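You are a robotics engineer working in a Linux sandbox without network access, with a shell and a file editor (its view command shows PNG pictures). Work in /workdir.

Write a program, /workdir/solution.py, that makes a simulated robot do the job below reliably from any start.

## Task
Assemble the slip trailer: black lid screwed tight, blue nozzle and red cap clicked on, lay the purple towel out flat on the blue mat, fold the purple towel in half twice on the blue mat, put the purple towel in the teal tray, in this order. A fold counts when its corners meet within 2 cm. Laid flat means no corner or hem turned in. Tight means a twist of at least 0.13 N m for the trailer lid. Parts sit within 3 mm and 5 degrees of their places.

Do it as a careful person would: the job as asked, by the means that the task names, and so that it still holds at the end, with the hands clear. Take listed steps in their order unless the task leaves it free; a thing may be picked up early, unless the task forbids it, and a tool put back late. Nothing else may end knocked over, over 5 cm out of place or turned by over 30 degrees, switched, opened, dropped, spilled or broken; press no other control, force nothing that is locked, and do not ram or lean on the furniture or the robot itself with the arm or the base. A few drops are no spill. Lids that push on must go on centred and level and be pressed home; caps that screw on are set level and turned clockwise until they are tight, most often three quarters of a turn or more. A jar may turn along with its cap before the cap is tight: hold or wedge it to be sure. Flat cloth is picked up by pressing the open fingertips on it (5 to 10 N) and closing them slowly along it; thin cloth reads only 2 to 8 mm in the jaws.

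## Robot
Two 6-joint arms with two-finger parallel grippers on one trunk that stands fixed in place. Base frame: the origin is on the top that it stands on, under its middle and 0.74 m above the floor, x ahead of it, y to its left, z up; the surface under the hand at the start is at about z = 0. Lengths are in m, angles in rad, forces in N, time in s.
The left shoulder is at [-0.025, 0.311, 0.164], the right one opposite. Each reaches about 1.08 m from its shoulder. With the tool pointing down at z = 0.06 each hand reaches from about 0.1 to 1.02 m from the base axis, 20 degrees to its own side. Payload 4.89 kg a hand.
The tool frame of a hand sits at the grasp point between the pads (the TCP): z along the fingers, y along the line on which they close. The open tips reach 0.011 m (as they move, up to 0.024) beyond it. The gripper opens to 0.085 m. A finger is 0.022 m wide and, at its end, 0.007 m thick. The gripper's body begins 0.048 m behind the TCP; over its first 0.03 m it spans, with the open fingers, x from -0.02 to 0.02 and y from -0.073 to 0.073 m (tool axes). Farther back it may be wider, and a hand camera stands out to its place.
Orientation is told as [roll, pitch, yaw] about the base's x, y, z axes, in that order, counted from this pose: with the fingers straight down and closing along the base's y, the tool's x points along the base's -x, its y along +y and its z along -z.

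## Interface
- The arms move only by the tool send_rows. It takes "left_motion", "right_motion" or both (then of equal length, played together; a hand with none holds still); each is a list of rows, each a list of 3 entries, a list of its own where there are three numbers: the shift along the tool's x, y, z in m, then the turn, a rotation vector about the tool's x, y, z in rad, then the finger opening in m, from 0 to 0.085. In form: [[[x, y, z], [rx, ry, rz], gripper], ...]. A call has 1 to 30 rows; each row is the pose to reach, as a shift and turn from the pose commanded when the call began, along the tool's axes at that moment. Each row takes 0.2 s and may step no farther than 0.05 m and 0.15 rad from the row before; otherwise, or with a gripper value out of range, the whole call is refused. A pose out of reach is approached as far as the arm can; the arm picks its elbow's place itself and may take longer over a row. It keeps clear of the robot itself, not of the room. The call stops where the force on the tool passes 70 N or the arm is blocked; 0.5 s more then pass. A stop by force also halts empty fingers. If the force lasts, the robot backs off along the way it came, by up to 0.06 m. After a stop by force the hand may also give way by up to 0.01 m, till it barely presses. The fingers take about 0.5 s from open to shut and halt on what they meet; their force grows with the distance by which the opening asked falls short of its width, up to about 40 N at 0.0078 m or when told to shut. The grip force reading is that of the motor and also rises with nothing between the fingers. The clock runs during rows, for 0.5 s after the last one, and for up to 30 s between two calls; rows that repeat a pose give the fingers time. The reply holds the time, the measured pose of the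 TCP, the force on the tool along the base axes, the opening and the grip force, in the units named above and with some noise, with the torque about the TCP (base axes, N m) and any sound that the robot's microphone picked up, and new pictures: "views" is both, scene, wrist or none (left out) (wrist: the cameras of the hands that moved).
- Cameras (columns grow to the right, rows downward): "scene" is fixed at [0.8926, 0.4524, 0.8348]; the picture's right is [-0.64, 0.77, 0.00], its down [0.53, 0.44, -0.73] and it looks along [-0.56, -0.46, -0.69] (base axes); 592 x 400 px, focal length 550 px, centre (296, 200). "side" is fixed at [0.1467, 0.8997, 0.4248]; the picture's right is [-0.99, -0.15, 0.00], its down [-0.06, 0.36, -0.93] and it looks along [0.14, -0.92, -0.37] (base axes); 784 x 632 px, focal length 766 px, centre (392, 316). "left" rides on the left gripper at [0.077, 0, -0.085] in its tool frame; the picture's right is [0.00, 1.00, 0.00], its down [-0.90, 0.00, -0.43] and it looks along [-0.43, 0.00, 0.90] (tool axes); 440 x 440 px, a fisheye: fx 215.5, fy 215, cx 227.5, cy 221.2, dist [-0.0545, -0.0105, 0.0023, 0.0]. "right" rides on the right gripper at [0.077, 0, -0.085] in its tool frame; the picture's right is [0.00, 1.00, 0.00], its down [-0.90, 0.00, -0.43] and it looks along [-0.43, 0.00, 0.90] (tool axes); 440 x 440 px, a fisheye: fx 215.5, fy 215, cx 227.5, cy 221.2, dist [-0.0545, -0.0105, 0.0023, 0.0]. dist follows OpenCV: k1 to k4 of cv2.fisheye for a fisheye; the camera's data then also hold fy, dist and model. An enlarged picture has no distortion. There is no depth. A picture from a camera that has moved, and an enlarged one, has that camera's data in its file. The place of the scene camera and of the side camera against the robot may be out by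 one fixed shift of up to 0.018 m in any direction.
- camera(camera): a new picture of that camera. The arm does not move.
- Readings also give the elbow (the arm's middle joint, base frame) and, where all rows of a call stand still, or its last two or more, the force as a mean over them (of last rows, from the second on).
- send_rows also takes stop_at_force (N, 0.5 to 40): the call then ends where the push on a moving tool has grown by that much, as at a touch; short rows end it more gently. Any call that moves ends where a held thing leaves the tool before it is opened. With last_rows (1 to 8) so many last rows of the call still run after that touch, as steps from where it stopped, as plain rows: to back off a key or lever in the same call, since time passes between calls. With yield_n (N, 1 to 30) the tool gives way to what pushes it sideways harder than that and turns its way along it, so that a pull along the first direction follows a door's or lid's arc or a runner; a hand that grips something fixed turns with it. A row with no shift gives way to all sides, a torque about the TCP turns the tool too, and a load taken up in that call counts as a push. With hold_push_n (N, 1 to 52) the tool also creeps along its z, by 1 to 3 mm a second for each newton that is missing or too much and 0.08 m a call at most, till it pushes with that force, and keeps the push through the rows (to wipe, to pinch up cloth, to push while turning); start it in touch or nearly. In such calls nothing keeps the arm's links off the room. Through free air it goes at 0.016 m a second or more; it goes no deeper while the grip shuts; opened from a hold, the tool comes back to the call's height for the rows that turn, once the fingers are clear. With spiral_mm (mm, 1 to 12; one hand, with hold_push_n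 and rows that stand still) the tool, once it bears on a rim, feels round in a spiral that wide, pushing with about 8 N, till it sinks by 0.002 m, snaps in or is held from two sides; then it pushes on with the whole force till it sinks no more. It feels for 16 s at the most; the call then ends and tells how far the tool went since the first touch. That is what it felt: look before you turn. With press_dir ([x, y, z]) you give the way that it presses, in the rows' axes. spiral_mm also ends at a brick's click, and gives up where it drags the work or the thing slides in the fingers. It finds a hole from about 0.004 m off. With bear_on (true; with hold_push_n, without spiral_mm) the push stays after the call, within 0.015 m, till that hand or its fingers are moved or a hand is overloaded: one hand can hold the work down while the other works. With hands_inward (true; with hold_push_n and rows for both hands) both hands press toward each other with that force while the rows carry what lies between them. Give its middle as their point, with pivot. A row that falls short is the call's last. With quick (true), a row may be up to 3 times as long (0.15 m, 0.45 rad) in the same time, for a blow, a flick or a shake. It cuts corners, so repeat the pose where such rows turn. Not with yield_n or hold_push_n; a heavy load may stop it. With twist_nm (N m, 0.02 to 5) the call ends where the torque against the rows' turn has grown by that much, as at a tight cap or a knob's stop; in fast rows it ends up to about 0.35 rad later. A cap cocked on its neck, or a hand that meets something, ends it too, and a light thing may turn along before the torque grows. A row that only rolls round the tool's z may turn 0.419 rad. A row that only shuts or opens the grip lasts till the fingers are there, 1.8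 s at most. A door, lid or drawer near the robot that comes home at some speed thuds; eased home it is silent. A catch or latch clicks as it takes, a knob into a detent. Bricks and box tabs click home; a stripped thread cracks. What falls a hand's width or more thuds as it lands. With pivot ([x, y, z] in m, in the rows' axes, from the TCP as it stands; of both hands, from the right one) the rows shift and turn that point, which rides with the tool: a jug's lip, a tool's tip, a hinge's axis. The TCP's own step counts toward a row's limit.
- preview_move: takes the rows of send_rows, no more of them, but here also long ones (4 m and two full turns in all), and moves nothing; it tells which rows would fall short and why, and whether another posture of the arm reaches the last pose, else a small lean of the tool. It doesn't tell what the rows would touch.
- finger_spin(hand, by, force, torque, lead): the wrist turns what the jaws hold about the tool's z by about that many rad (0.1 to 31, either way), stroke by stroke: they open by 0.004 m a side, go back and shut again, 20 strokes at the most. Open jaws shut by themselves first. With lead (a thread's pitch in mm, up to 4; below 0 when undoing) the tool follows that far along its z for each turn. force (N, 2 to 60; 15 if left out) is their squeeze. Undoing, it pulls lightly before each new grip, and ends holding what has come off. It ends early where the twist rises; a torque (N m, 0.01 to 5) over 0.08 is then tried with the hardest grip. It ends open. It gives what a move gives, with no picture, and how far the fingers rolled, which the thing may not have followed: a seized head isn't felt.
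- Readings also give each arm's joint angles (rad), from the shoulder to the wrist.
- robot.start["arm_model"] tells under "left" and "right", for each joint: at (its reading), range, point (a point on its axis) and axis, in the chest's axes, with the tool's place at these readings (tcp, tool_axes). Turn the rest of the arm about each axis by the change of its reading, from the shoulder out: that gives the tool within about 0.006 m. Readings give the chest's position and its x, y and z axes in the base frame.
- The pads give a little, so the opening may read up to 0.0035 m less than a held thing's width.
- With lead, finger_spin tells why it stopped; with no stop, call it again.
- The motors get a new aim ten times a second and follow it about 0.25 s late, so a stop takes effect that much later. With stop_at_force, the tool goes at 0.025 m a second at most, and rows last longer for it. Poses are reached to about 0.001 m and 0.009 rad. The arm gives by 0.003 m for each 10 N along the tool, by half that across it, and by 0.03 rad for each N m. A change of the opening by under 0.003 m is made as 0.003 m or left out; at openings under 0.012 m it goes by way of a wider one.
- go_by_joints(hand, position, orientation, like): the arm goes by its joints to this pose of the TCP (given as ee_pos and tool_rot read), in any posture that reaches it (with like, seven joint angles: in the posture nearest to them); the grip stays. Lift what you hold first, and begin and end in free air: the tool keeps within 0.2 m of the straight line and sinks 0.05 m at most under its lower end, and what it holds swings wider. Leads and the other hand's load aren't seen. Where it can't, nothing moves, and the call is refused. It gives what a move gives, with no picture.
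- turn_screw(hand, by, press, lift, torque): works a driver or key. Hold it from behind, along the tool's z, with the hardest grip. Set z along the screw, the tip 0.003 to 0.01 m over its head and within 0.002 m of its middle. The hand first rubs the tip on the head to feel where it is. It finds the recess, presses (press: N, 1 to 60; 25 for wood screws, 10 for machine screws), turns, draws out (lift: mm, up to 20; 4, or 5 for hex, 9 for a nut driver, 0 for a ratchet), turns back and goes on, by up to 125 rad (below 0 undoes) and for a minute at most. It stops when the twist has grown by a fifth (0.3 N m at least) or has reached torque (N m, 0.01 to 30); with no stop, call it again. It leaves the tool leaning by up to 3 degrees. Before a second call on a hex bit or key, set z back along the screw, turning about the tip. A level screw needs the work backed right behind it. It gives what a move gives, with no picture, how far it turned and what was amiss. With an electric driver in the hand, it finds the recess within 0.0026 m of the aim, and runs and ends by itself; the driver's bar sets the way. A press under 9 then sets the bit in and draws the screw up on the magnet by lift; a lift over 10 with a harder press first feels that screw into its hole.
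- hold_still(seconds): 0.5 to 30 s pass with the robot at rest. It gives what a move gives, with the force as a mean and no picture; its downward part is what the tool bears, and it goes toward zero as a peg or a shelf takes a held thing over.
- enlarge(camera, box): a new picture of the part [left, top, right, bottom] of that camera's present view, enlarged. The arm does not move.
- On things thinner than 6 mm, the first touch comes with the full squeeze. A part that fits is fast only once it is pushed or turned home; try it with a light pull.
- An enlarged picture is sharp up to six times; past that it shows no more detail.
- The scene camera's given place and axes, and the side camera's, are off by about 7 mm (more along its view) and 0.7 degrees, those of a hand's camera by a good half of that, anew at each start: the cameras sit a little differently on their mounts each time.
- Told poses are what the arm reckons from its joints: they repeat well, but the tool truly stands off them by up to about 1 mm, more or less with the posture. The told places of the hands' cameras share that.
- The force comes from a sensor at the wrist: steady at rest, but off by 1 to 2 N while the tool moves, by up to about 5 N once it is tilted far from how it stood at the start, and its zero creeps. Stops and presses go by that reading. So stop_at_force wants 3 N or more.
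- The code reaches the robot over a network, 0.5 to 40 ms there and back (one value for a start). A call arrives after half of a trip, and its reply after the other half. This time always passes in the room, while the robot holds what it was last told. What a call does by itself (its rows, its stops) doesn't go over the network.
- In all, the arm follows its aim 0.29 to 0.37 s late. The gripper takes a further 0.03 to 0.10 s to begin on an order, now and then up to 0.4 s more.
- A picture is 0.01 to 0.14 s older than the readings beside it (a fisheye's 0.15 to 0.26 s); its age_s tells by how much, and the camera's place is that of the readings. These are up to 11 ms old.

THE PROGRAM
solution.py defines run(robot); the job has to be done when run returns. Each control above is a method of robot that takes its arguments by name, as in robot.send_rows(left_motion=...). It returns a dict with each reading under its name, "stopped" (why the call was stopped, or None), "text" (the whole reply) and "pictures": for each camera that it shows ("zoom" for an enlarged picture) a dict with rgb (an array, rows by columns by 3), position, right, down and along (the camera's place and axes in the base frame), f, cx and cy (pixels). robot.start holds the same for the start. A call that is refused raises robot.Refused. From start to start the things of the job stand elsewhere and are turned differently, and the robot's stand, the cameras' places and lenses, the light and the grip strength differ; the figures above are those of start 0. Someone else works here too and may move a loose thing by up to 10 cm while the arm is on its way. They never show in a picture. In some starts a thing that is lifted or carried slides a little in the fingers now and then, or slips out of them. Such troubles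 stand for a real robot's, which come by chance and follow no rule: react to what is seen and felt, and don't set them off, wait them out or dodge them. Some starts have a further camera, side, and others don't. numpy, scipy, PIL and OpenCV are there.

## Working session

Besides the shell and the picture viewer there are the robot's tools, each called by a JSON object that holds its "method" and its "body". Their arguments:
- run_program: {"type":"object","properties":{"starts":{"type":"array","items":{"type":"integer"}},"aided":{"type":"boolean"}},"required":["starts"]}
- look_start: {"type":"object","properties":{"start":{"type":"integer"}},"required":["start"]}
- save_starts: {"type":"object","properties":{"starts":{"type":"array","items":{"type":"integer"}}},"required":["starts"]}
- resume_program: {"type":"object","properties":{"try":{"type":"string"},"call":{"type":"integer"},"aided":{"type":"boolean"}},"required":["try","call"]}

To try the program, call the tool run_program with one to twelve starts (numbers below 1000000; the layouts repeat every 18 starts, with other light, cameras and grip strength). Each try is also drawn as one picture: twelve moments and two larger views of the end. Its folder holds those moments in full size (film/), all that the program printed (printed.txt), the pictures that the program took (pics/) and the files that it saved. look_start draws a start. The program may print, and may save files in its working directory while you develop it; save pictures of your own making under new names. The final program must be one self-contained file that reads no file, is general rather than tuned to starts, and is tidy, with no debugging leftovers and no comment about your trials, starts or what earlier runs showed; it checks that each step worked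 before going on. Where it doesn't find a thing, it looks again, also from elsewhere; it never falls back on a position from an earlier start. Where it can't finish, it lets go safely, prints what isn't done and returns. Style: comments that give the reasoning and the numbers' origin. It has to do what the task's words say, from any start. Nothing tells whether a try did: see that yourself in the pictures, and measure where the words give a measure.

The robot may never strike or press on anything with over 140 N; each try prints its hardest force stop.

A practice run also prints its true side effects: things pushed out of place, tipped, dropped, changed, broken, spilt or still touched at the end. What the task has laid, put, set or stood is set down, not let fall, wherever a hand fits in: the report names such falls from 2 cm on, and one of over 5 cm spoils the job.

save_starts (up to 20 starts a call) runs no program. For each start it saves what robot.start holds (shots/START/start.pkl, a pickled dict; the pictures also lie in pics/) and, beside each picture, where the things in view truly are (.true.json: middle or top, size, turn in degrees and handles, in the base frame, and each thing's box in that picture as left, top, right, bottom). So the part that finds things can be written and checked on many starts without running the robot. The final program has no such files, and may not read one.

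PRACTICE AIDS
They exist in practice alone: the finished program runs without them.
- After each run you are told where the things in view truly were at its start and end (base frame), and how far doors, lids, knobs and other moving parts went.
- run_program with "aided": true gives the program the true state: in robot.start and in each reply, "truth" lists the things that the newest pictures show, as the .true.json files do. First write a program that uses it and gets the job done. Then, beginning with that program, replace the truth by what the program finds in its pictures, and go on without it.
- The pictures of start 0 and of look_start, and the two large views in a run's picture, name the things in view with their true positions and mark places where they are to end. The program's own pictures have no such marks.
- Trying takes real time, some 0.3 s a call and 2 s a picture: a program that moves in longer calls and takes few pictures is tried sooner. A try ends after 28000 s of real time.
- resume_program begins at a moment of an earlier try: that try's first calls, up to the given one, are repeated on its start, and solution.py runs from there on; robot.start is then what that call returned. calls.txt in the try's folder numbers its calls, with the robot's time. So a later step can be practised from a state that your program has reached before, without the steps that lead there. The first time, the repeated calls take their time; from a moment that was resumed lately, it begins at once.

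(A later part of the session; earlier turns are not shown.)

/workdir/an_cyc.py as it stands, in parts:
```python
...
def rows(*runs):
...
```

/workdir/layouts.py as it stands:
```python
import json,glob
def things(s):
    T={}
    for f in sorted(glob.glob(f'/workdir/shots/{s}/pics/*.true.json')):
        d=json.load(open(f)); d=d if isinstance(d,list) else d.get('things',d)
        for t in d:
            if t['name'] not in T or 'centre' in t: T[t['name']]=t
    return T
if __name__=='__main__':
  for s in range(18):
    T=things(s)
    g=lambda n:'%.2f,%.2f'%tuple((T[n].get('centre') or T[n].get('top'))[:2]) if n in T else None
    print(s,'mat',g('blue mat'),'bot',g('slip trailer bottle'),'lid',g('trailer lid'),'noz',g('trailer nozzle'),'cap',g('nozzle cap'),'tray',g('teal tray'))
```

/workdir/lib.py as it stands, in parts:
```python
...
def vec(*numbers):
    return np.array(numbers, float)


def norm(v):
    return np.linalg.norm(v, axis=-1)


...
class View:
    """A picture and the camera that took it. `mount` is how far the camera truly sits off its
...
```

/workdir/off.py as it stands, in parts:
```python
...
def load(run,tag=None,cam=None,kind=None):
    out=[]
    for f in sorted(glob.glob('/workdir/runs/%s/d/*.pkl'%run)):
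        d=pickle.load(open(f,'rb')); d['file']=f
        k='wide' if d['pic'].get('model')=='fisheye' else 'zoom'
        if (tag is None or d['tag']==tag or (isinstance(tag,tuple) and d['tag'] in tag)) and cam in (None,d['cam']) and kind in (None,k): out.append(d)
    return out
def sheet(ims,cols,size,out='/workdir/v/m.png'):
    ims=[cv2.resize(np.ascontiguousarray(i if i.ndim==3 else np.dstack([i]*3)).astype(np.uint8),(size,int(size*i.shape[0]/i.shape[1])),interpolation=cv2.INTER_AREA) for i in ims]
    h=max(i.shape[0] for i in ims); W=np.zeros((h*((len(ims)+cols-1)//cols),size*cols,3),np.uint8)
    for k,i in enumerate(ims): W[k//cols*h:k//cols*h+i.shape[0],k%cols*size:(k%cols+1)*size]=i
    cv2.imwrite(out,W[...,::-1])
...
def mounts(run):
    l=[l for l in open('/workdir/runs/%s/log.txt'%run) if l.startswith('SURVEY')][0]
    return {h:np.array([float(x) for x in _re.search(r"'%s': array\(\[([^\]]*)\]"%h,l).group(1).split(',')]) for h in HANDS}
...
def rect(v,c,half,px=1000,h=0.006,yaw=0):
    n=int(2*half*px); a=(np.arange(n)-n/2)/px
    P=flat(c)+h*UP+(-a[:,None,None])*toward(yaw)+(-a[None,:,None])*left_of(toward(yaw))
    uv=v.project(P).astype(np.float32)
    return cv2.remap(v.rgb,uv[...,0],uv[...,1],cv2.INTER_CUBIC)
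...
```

```bash
cd /workdir && cat > /tmp/u5.py <<'E'
from an_cyc import *
Rs=rows(*['%03d'%k for k in range(76,91)])
ln=re.compile(r'(\d+) ([lr]) t ([\d.]+) (\[.*?\]) (\[.*?\]) F (\[.*?\]) .* gap ([\d.]+) ([\d.]+)')
P=[];Dg=[]
for R in Rs:
    L=R['log'].split('\n'); last={}
    for k,l in enumerate(L):
        m=ln.match(l)
        if m: last[m[2]]=np.array(ast.literal_eval(m[4]))
        if l.startswith('PEAK') or (l.startswith('TOOK right')):
            j=next((j for j in range(k,len(L)) if L[j].startswith('PINCH')),None) if l[0]=='P' else k
            if j is None: continue
            pos=dict(last)
            for x in L[k:j]:
                m=ln.match(x)
                if m: pos[m[2]]=np.array(ast.literal_eval(m[4]))
            nxt=[m for m in map(ln.match,L[j:j+9]) if m][:4]
            if len(nxt)<2 or nxt[0][1]!=nxt[1][1]: continue
            F=max(abs(ast.literal_eval(m[6])[1]) for m in nxt); sep=np.linalg.norm(pos['l']-pos['r']); lost=any(float(m[7])<0.001 for m in nxt)
            if l[0]=='P': P.append((float(l.split()[-1]),sep,F,lost,R['run'][:3]+R['run'][9:],R.get('flat',{}).get('open'),R.get('err','')[:38] if 'flat' not in R else ''))
            else:
                tr=float([x for x in L[:k] if x.startswith('TRAIL')][-1].split()[-1]); Dg.append((sep,tr,F,lost,R['run'][:3]+R['run'][9:]))
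P.sort(); Dg.sort(); print(len(P),len(Dg))
for i,p in enumerate(P):
    if i<24 or i%25==0 or p[6] or i>len(P)-3: print('peak %.3f sep %.3f F%.0f'%p[:3],'LOST' if p[3] else '',*p[4:])
for i,p in enumerate(Dg):
    if i<16 or i%40==0 or p[2]>3 or p[3]: print('diag sep %.3f trail %.3f F%.0f'%p[:3],'LOST' if p[3] else '',p[4])
E
./py /tmp/u5.py
```

```text
181 184
peak 0.322 sep 0.292 F23  088220 None flat@87 the towel does not lie flat
peak 0.333 sep 0.304 F26  090230 None flat@282 a move ended early (stopped i
peak 0.346 sep 0.317 F17  090233 0.95 
peak 0.364 sep 0.334 F2  084164 0.97 
peak 0.368 sep 0.339 F2  077110 1.0 
peak 0.368 sep 0.338 F7  090235 1.0 
peak 0.371 sep 0.342 F3  083145 None flat@367 a corner of the towel is not 
peak 0.373 sep 0.343 F5  083157 1.0 
peak 0.374 sep 0.344 F4  083151 0.96 
peak 0.374 sep 0.345 F4  084166 None flat@322 the towel does not lie flat
peak 0.374 sep 0.344 F6  083151 None flat@297 a move ended early (out of re
peak 0.376 sep 0.346 F3  084160 0.98 
peak 0.377 sep 0.347 F3  084172 0.99 
peak 0.377 sep 0.348 F3  090235 0.98 
peak 0.378 sep 0.348 F3  083153 None flat@320 the towel does not lie flat
peak 0.378 sep 0.349 F2  077114 0.98 
peak 0.378 sep 0.348 F1  084172 None flat@314 the towel does not lie flat
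peak 0.379 sep 0.349 F1  083147 0.97 
peak 0.379 sep 0.350 F2  084166 None flat@379 the towel does not lie flat
peak 0.379 sep 0.350 F1  085183 0.98 
peak 0.379 sep 0.350 F1  084171 None flat@290 the towel does not lie flat
peak 0.380 sep 0.350 F1  090237 0.97 
peak 0.380 sep 0.351 F1  085179 0.98 
peak 0.380 sep 0.351 F1  07698 0.97 
peak 0.380 sep 0.351 F1  090237 0.98 
peak 0.380 sep 0.351 F1  083148 None flat@290 a corner of the towel is not 
peak 0.381 sep 0.352 F1  083153 None flat@435 a corner of the towel is not 
peak 0.381 sep 0.352 F1  083148 None flat@347 a corner of the towel is not 
peak 0.382 sep 0.352 F2  083148 None flat@239 a corner of the towel is not 
peak 0.382 sep 0.351 F2  083145 None flat@296 a corner of the towel is not 
peak 0.382 sep 0.353 F1  088227 0.98 
peak 0.382 sep 0.353 F1  077119 None flat@297 a corner of the towel is not 
peak 0.383 sep 0.354 F2  083157 None flat@275 the towel does not lie flat
peak 0.383 sep 0.354 F1  083153 None flat@384 a corner of the towel is not 
peak 0.383 sep 0.353 F0  088223 1.0 
peak 0.384 sep 0.354 F0  083157 0.98 
peak 0.385 sep 0.354 F1  084169 0.99 
peak 0.386 sep 0.357 F0  088220 None flat@128 the right hand has no hold of
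peak 0.387 sep 0.357 F1  077119 None flat@348 a corner of the towel is not 
peak 0.387 sep 0.357 F1  090232 None flat@364 the towel does not lie flat
peak 0.388 sep 0.359 F2  084171 None flat@416 the towel does not lie flat
peak 0.390 sep 0.360 F0  084161 0.97 
peak 0.394 sep 0.364 F1  088229 0.93 
peak 0.398 sep 0.369 F0  077111 None flat@281 a corner of the towel is not 
diag sep 0.363 trail 0.410 F0 LOST 088228
diag sep 0.372 trail 0.419 F3  084164
diag sep 0.380 trail 0.418 F1  090236
diag sep 0.386 trail 0.422 F0 LOST 088228
diag sep 0.386 trail 0.409 F1  084163
diag sep 0.387 trail 0.409 F0  090235
diag sep 0.392 trail 0.430 F2  084171
diag sep 0.396 trail 0.418 F0  090233
diag sep 0.397 trail 0.433 F1  088223
diag sep 0.400 trail 0.437 F1  090232
diag sep 0.401 trail 0.428 F2  083146
diag sep 0.401 trail 0.424 F2  084166
diag sep 0.402 trail 0.425 F2  077113
diag sep 0.403 trail 0.428 F2  083151
diag sep 0.404 trail 0.424 F1  083153
diag sep 0.404 trail 0.428 F1  083145
diag sep 0.406 trail 0.426 F1 LOST 083145
diag sep 0.406 trail 0.428 F1 LOST 084166
diag sep 0.414 trail 0.436 F1  077117
diag sep 0.426 trail 0.450 F0  090236
diag sep 0.435 trail 0.457 F1  084169
diag sep 0.438 trail 0.460 F0  085174
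```

```bash
cd /workdir && python3 an_cyc.py 090 | grep "^233\|^235\|^232" | cut -c1-200; grep -n "ANGLES\|CYCLE" runs/090_start233/log.txt runs/090_start235/log.txt runs/090_start232/log.txt | cut -c1-140; cat > /tmp/u3.py <<'E'
from off import *
from an_cyc import rows
ims=[]
for run in ('090_start233','090_start235'):
    R=[R for R in rows('090') if R['run']==run][1]; print(R['flat']['C'],R['flat']['o'],'\n',R['f1']['o'],'\n',R['f2']['o'])
    W=load(run,None,'left','wide')
    for tag in ('flat','f1','f2'):
        d=[d for d in W if int(d['file'][-7:-4])<=R[tag]['n']][-1]; v=View(d['pic'],mounts(run)['left'])
        ims.append(rect(v,vec(*d['truth']['purple towel']['centre']),dict(flat=0.24,f1=0.17,f2=0.13)[tag],1500))
sheet(ims,3,400)
E
./py /tmp/u3.py
```

```text
232.0  t1 st16.0,17.0 i0123 o0.98 k13 |g44,44 s10 ov-10,-3 |9,17,0/-2,-8,-5=19 |13,21,2/-10,-10,-4=23 L124 tray@196 forced tray
232.1  t3 flat@292 a move ended early (stopped in row 14 (left hand): the held thing left the tool; the commanded pose is now the measured one)
232.2  t1 flat@364 the towel does not lie flat
233.0  t1 st16.0,17.5 i0123 o0.99 k14 |g44,40 s10 ov-2,3 |7,14,-1/3,2,-4=16 |6,10,-5/0,2,1=15 L128 tray@199 forced tray
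233.1  t1 st25.5,None i2301 o0.95 k8 |g44,40 s-14 ov-1,37 |-15,10,-16/37,42,38=43 f2@337 the corners of the second fold do not meet
233.2  t1 st16.0,14.0 i0123 o0.97 k13 |g44,44 s8 ov-8,3 |6,14,-1/3,-7,-2=16 |6,9,-4/-1,-2,4=14 L120 
235.0  t1 st15.5,16.0 i0123 o0.97 k16 |g46,49 s11 ov-5,-2 |11,15,0/-2,-3,0=15 |9,11,-5/-4,0,3=17 L133 tray@180 forced tray
235.1  t2 i0123 o0.98 k11 |g49,49 s10 ov6,4 |10,44,11/4,-6,-2=44 f2@334 the corners of the second fold do not meet
235.2  t1 st17.0,14.0 i2301 o1.00 k8 |g46,49 s7 ov0,-2 |8,15,-4/-2,-2,-2=19 |7,10,-6/-6,-2,3=16 L148 
runs/090_start233/log.txt:26:CYCLE 0 {}
runs/090_start233/log.txt:104:ANGLES [93. 91. 52. 91.] [0.0102 0.0058 0.0047 0.004 ]
runs/090_start233/log.txt:119:ANGLES [93. 92. 92. 92.] [0.0099 0.006  0.0029 0.0038]
runs/090_start233/log.txt:245:CYCLE 1 {}
runs/090_start233/log.txt:339:ANGLES [92. 97. 93. 97.] [0.0123 0.0085 0.0003 0.0051]
runs/090_start233/log.txt:426:CYCLE 2 {}
runs/090_start233/log.txt:511:ANGLES [92. 98. 74. 92.] [0.0121 0.0062 0.0056 0.0025]
runs/090_start235/log.txt:26:CYCLE 0 {}
runs/090_start235/log.txt:98:ANGLES [93. 99. 79. 94.] [0.01   0.0058 0.0026 0.0022]
runs/090_start235/log.txt:228:CYCLE 1 {}
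runs/090_start235/log.txt:350:ANGLES [97. 97. 84. 95.] [0.0088 0.0064 0.0021 0.0014]
runs/090_start235/log.txt:434:CYCLE 2 {}
runs/090_start235/log.txt:543:ANGLES [95. 87. 89. 97.] [0.0044 0.0025 0.0035 0.0033]
runs/090_start232/log.txt:26:CYCLE 0 {}
runs/090_start232/log.txt:100:ANGLES [ 92. 100.  55.  94.] [0.012  0.0076 0.0065 0.0049]
runs/090_start232/log.txt:114:ANGLES [ 93. 101.  90.  96.] [0.0122 0.0073 0.0031 0.0035]
runs/090_start232/log.txt:240:CYCLE 1 {}
runs/090_start232/log.txt:358:CYCLE 2 {}
runs/090_start232/log.txt:447:ANGLES [91. 95. 80. 89.] [0.0092 0.0081 0.0038 0.0055]
[[0.641, 0.205, 0.004], [0.635, -0.155, 0.006], [0.364, -0.176, 0.006], [0.368, 0.221, 0.003]] {'c': [[0.3528, -0.1755], [0.3619, 0.2206], [0.6238, 0.2046], [0.6307, -0.1625]], 'sides': [0.3962, 0.2624, 0.3672, 0.2782], 'blunt': [0.0123, 0.0085, 0.0003, 0.0051], 'area': 0.1027} 
 {'c': [[0.2518, -0.1464], [0.2448, 0.0499], [0.5261, 0.0658], [0.5202, -0.1349]], 'sides': [0.1964, 0.2817, 0.2007, 0.2687], 'blunt': [0.0004, 0.0046, 0.0135, 0.0011], 'area': 0.0546} 
 {'c': [[0.4062, -0.1344], [0.3908, 0.0584], [0.5356, 0.0658], [0.5495, -0.1344]], 'sides': [0.1934, 0.145, 0.2006, 0.1433], 'blunt': [0.0029, 0.0075, 0.0014, 0.0159], 'area': 0.0279}
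[[0.319, -0.077, 0.004], [0.311, 0.32, 0.003], [0.58, 0.328, 0.008], [0.59, -0.056, 0.007]] {'c': [[0.3126, -0.0788], [0.3059, 0.3149], [0.5728, 0.3235], [0.5829, -0.0621]], 'sides': [0.3938, 0.267, 0.3857, 0.2709], 'blunt': [0.0088, 0.0064, 0.0021, 0.0014], 'area': 0.105} 
 {'c': [[0.2042, -0.0477], [0.2004, 0.1504], [0.4814, 0.1502], [0.4786, -0.0485]], 'sides': [0.1981, 0.281, 0.1987, 0.2743], 'blunt': [0.0015, 0.0103, 0.0061, 0.003], 'area': 0.0548} 
 {'c': [[0.3506, -0.0399], [0.3396, 0.1524], [0.5056, 0.142], [0.4852, -0.0497]], 'sides': [0.1926, 0.1663, 0.1929, 0.1349], 'blunt': [0.0022, 0.0095, 0.0075, 0.0039], 'area': 0.0286}
```

View /workdir/v/m.png

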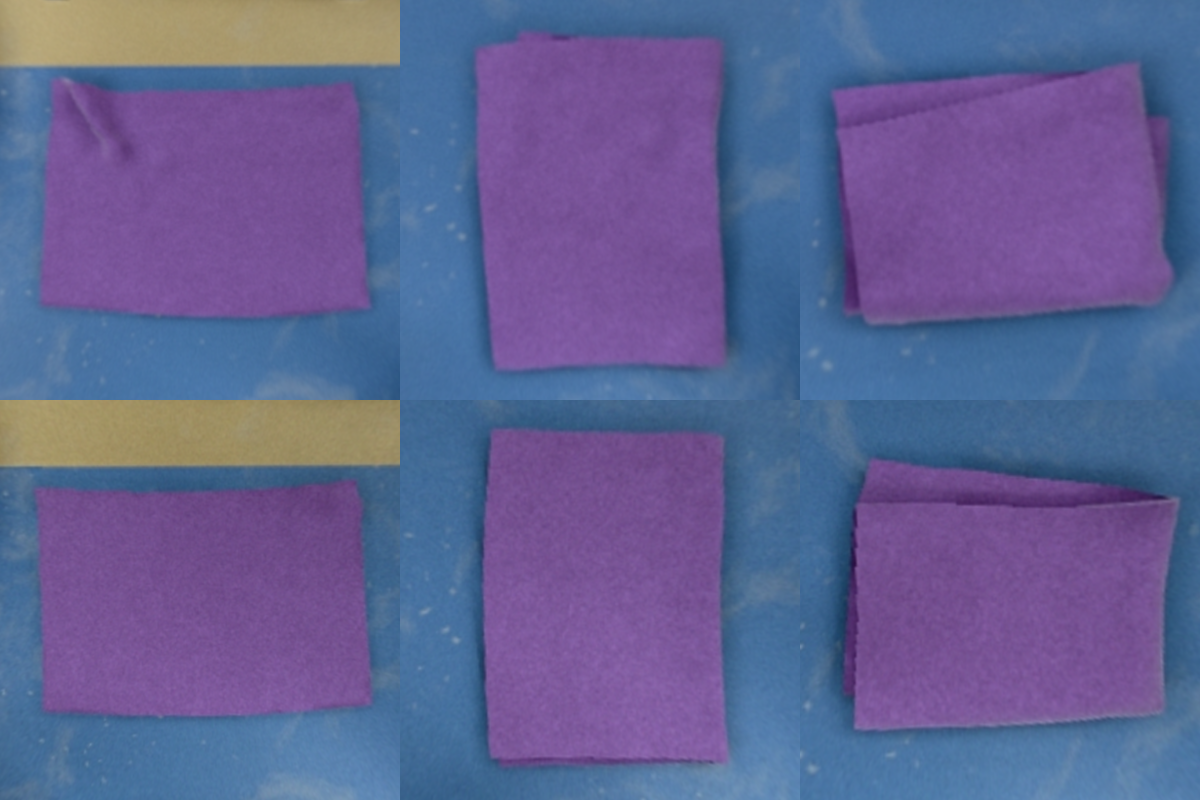

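```bash
cd /workdir && ls fin && wc -l fin/*.py && cat fin/h_cloth.py
```

```text
a_geometry.py
b_arms.py
c_views.py
d_shapes.py
dev.py
e_table.py
f_parts.py
g_trailer.py
h_cloth.py
i_towel.py
y_survey.py
   112 fin/a_geometry.py
   224 fin/b_arms.py
   191 fin/c_views.py
   138 fin/d_shapes.py
    54 fin/dev.py
   195 fin/e_table.py
   249 fin/f_parts.py
   274 fin/g_trailer.py
   288 fin/h_cloth.py
   368 fin/i_towel.py
    63 fin/y_survey.py
  2156 total
# ---------------------------------------------------------------------------------------------
# Seeing and holding the towel
# ---------------------------------------------------------------------------------------------

TOWEL_LENGTH, TOWEL_WIDTH, LAYER = 0.395, 0.276, 0.006  # measured in pictures of it lying flat
DIAGONAL = math.hypot(TOWEL_LENGTH, TOWEL_WIDTH)
CLOTH_PUSH = 10  # N; with less the pads slide over a corner instead of gathering it
TIPS = fingertip(0.008)


class Outline:
    """The towel's outline, as points in order."""

    def __init__(self, points):
        self.points = flat(points)
        moments = cv2.moments(points[:, :2].astype(np.float32))
        self.area = moments["m00"]
        self.centre = vec(moments["m10"], moments["m01"], 0) / self.area

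    def hems(self, score, length):
        """The point that scores highest, and the directions in which the outline leaves it."""
        tip = self.points[np.argmax(score)]
        ring = np.roll(self.points, -np.argmax(score), axis=0) - tip
        ring = ring[norm(ring) > length]
        return tip, unit(ring[0]), unit(ring[-1])

    def tip(self, score):
        """The point that scores highest, and the direction in which the cloth points there."""
        tip, first, second = self.hems(score, 0.035)
        return tip, -unit(first + second)

    def farthest_from(self, point):
        return self.tip(norm(self.points - flat(point)))

    def extent(self, corner, *directions):
        """The corner of the box, with these axes, that just holds all layers at this corner."""
        distances = norm(self.points - corner)
        near = self.points[distances <= max(0.035, distances.min())]
        return sum(direction * (near @ direction).max() for direction in directions)

    def corners(self):
        """Near right, near left, far left, far right: where lines through the four sides meet."""
        box = Rectangle.around(self.points)
        ahead = toward((box.yaw + math.pi / 4) % (math.pi / 2) - math.pi / 4)
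        lines = []
        for outward in (-left_of(ahead), -ahead, left_of(ahead), ahead):
            out, along = ((self.points - box.centre) @ axis for axis in (outward, left_of(outward)))
            side = self.points[(out > 0) & (abs(along) < 0.75 * along.max())]
            dx, dy, x, y = cv2.fitLine(side[:, :2].astype(np.float32) * 1000, cv2.DIST_HUBER, 0, 0.01, 0.001)[:, 0]
            lines.append(np.cross(vec(x / 1000, y / 1000, 1), vec(dx, dy, 0)))
        crossing = np.cross(lines, np.roll(lines, -1, axis=0))
        return flat(crossing / crossing[:, 2:])

    @property
    def sides(self):
        """The lengths of the near, left, far and right side."""
        return norm(np.roll(self.corners, -1, axis=0) - self.corners)

    @property
    def blunt(self):
        """For each corner, how far the cloth stays short of it."""
        return norm(self.points - self.corners[:, None]).min(axis=1)

    def is_oblong(self, near, left, slack=0.016):
        """Whether it has four good corners, and sides of these lengths give or take `slack`."""
        return abs(self.sides - (near, left, near, left)).max() < slack and self.blunt.max() < 0.02


def upper_hem(view, outline):
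    """A point on the hem that runs across the towel, where it casts a thin shadow on the layer below."""
    light = np.log(view.rgb[..., 1].astype(np.float32) + 10)
    shadow = cv2.GaussianBlur(light, (0, 0), 3) - cv2.GaussianBlur(light, (0, 0), 1)
    within = ~grown(~is_towel(view), 7) & (norm(view.ground - outline.centre) < DIAGONAL / 2)
    return np.median(view.ground[within][np.argsort(shadow[within])[-60:]], axis=0)


def tips_of(pose):
    return pose.p + TIPS * pose.R[:, 2]


def with_tips_at(point, R):
    return Pose(point - TIPS * R[:, 2], R)


class Pinch(namedtuple("Pinch", "outer outward yaw gap roll layers", defaults=(0.04, 0.0, 0))):
    """A way to take cloth. One fingertip comes down at `outer`, the other `gap` further inward; a
    `roll` lowers the outer one. With `layers`, the inner finger stays while the outer one sweeps
    that many hems up to it. Without, both gather a ridge midway."""

    def pose(self, height):
        R = leaning(self.outward, self.roll) @ down(self.yaw)
        middle = flat(self.outer) + self.gap / 2 * self.inward + height * UP
        return Pose(middle - fingertip(self.gap) * R[:, 2], R)

    @property
    def inward(self):
        return leaning(self.outward, self.roll) @ -self.outward

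    def closing(self, pose):
        gaps = (self.gap, self.gap, *np.arange(self.gap - 0.007, 0.0119, -0.007), 0, 0)
        creep = self.inward / 2 if self.layers else 0 * X
        return [(Pose(pose.p + creep * (self.gap - max(gap, 0.004 * self.layers)), pose.R), gap)
                for gap in gaps]


def ridge_at(point, yaw, gap=0.04):
    """The pinch that raises a ridge at this point, running along `yaw`."""
    across = left_of(toward(yaw))
    return Pinch(point + gap / 2 * across, across, yaw, gap)


class Cloth:
    """Both hands' work with the towel."""

    def __init__(self, table):
        self.table, self.arms, self.eyes = table, table.arms, table.eyes

    @property
    def origin(self):
        return self.table.towel_origin

    def outline(self, view, height=LAYER / 2):
        for pixels in patches(cleaned(is_towel(view), 1), 300):
            outline = Outline(view.on_level(pixels, height))
            if self.table.holds(outline.centre) and outline.area > 0.008:
                return outline
        raise Trouble("the towel is not to be seen")

    def park(self, *hands):
        for hand in hands:
            if norm(self.arms.pose(hand).p - PARKED[hand].p) > 0.01:
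                self.arms.travel(hand, PARKED[hand], OPEN)

    def hover(self, hand, point, height, yaw=0.0):
        """Bring the hand's camera `height` straight above `point`."""
        R = down(yaw)
        self.arms.travel(hand, Pose(flat(point) + height * UP - R @ CAMERA_PLACE, R), OPEN)

    def look(self, hand, point, height, layers=1):
        self.hover(hand, point, height)
        return self.outline(self.eyes.wide(hand), LAYER * (layers - 0.5))

    def corner_view(self, hand, corner, height):
        """An enlarged picture of a corner that lies this high, and the outline in it."""
        view = self.eyes.close(hand, flat(corner) + height * UP, 0.055)
        for pixels in patches(cleaned(is_towel(view), 2), 3000):
            return view, Outline(view.on_level(pixels, height))
        raise Trouble("a corner of the towel is not where it should be")

    def stagger(self, hand, corner, ahead, height):
        """The corner that is ahead and to the left, and how far the top layer's hem lies back from it.
        Seen from above, that hem is a line greyer than the cloth, in light and in shadow alike."""
        yaw = heading(ahead) + (math.pi if hand == RIGHT else -math.pi / 2)
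        self.hover(hand, corner - 0.008 * ahead, 0.2, yaw)
        view, outline = self.corner_view(hand, corner, height)
        aside, step = left_of(ahead), 0.0005
        corner = outline.extent(corner, ahead, aside)
        back, inward = np.meshgrid(np.arange(-0.01, 0.05, step), np.arange(0.008, 0.022, step))
        pixels = view.project(corner + height * UP - back[..., None] * ahead - inward[..., None] * aside)
        edge = int(np.median(sample(is_towel(view), pixels).argmax(axis=1)))
        soft = np.log(cv2.GaussianBlur(view.rgb.astype(np.float32), (0, 0), 1.5) + 10)
        # The first 5 steps still have some of the background's colour.
        grey = sample(soft @ vec(-0.5, 1, -0.5), pixels).mean(axis=0)[edge + 5:]
        line = grey[4:-4] - (grey[:-8] + grey[8:]) / 2
        say('STAGGER', step * (np.argmax(line) + 9) + 0.001, line.max())
        # A hem stands out by 0.02 or more, and its corner lies 1 mm behind the line's middle.
        return corner, step * (np.argmax(line) + 5 + 4) + 0.001 if line.max() > 0.012 else 0.0

    def pinch(self, pinches, top=0.015):
        """Take the cloth, whose upper side lies under `top`."""
        arms = self.arms
        for hand, pinch in pinches.items():
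            arms.travel(hand, pinch.pose(0.08 + top), pinch.gap)
        arms.move({hand: pinch.pose(top) for hand, pinch in pinches.items()}, seconds=1.2)
        for hand, pinch in pinches.items():
            arms.settle(hand, pinch.pose(top), 0.001)
            arms.touch(hand, top + 0.01)
        for group in [pinches] if all(pinch.layers for pinch in pinches.values()) else pinches:
            hands = group if group is pinches else [group]
            closing = {hand: pinches[hand].closing(arms.pose(hand)) for hand in hands}
            arms.send(closing, hold_push_n=CLOTH_PUSH)
        # Fingers that shut while they press down may stall well under their 20 to 40 N, and cloth
        # slips out of such a grip. A new order frees them; it has to differ by 3 mm to count.
        for hand, gap in itertools.product(pinches, (0.0031, 0.012)):
            if arms.reply[hand + "_finger_force"] < 16:
                say('WEAK', hand, gap, arms.gap(hand), arms.reply[hand + '_finger_force'])
                arms.grip([hand], gap, 0)
        say('PINCH', [(arms.gap(hand), arms.reply[hand + '_finger_force']) for hand in pinches])
        self.check(pinches)

    def holds(self, hand):
        """Shut on nothing, the fingers read under 1 mm; on a doubled layer they read 4 mm."""
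        return self.arms.gap(hand) > 0.002 and self.arms.reply[hand + "_finger_force"] > 1

    def check(self, hands):
        for hand in hands:
            if not self.holds(hand):
                raise Trouble(f"the {hand} hand has no hold of the towel")

    def check_free(self, hands):
        """Cloth can cling to an open pad. Then the fingers do not shut, high over the table."""
        arms = self.arms
        arms.grip(hands, 0)
        if any(map(self.holds, hands)):
            arms.grip(hands, OPEN)
            arms.shift(hands, 0.15 * UP)
            arms.grip(hands, 0)
        for hand in filter(self.holds, hands):
            self.to_height([hand], 0.08)
            arms.grip(HANDS, OPEN)
            raise DeadEnd(f"the towel clings to the {hand} hand")

    def sweep(self, ways, seconds):
        self.arms.follow(ways, seconds=seconds)
        self.check(ways)

    def carry(self, goals, seconds=1.2):
        """At 0.13 m and 0.45 rad a second on average, which hardly sets the towel swinging."""
        starts = {hand: self.arms.pose(hand) for hand in goals}
        for hand, goal in goals.items():
            seconds = max(seconds, norm(goal.p - starts[hand].p) / 0.13,
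                          norm(turn_between(starts[hand].R, goal.R)) / 0.45)
        self.sweep({hand: between(starts[hand], goal) for hand, goal in goals.items()}, seconds)

    def swing(self, hand, goal):
        """As carry(), but for one hand, and the way round that the wrist's joints allow."""
        way = round_the_base(hand, self.arms.pose(hand), goal)
        steps = list(itertools.pairwise(map(way, np.linspace(0, 1, 9))))
        self.sweep({hand: way}, max(1.2, sum(norm(b.p - a.p) for a, b in steps) / 0.13,
                                    sum(norm(turn_between(a.R, b.R)) for a, b in steps) / 0.45))

    def to_height(self, hands, height, offset=np.zeros(3), seconds=1.2):
        poses = {hand: self.arms.pose(hand) for hand in hands}
        self.carry({hand: Pose(flat(pose.p) + offset + height * UP, pose.R)
                    for hand, pose in poses.items()}, seconds)

    def lay(self, hands, run, height, roll=0.0, seconds=5.6, brush=0.3):
        """Lay the hanging cloth down behind the hands as they move by `run` and sink to `height`.

        They sink late, so that the free end brushes the table and trails instead of tucking under.
        A `roll` bends the held end the other way while the free end lands: two layers that bend
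        only one way slide 10 mm along each other."""
        starts = {hand: self.arms.pose(hand) for hand in hands}

        def leaned(hand, offset, share):
            R = leaning(unit(run), share * roll) @ starts[hand].R
            return with_tips_at(tips_of(starts[hand]) + offset, R)

        def laying(hand, s):
            sunk = min(1.0, s / 0.9)
            drop = (tips_of(starts[hand])[2] - height) * (brush * sunk + (1 - brush) * sunk**2.2)
            return leaned(hand, s * run - drop * UP, 1 - smooth((s - 0.54) / 0.46))

        if roll:
            self.sweep({hand: functools.partial(leaned, hand, 0) for hand in hands}, roll / 0.4)
            say('GAPS', [self.arms.gap(hand) for hand in hands])
        self.sweep({hand: functools.partial(laying, hand) for hand in hands}, seconds)

    def release(self, hands):
        self.arms.grip(hands, 0.04, 0.04)
        self.arms.shift(hands, 0.15 * UP)
        self.check_free(hands)

    def let_go(self):
        """After a mishap: put down what the hands still hold, and take them clear."""
        arms, mat = self.arms, self.table.mat
        arms.wait()
        holding = list(filter(self.holds, HANDS))
        for hand in HANDS:
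            if hand not in holding:
                with contextlib.suppress(Trouble):
                    arms.grip([hand], 0.04, 0.04)
                    self.park(hand)
        with contextlib.suppress(Trouble):
            for hand in holding:
                pose = arms.pose(hand)
                if mat.outside(pose.p) > 0 and pose.p[2] > 0.2:
                    self.swing(hand, Pose(self.origin + vec(0, -0.1, pose.p[2]), down()))
        if holding:
            with contextlib.suppress(Trouble):
                self.to_height(holding, 0.06)
            with contextlib.suppress(Trouble):
                self.release(holding)
        for hand in 2 * HANDS:  # one arm may have to wait till the other is out of its way
            with contextlib.suppress(Trouble):
                self.park(hand)
```

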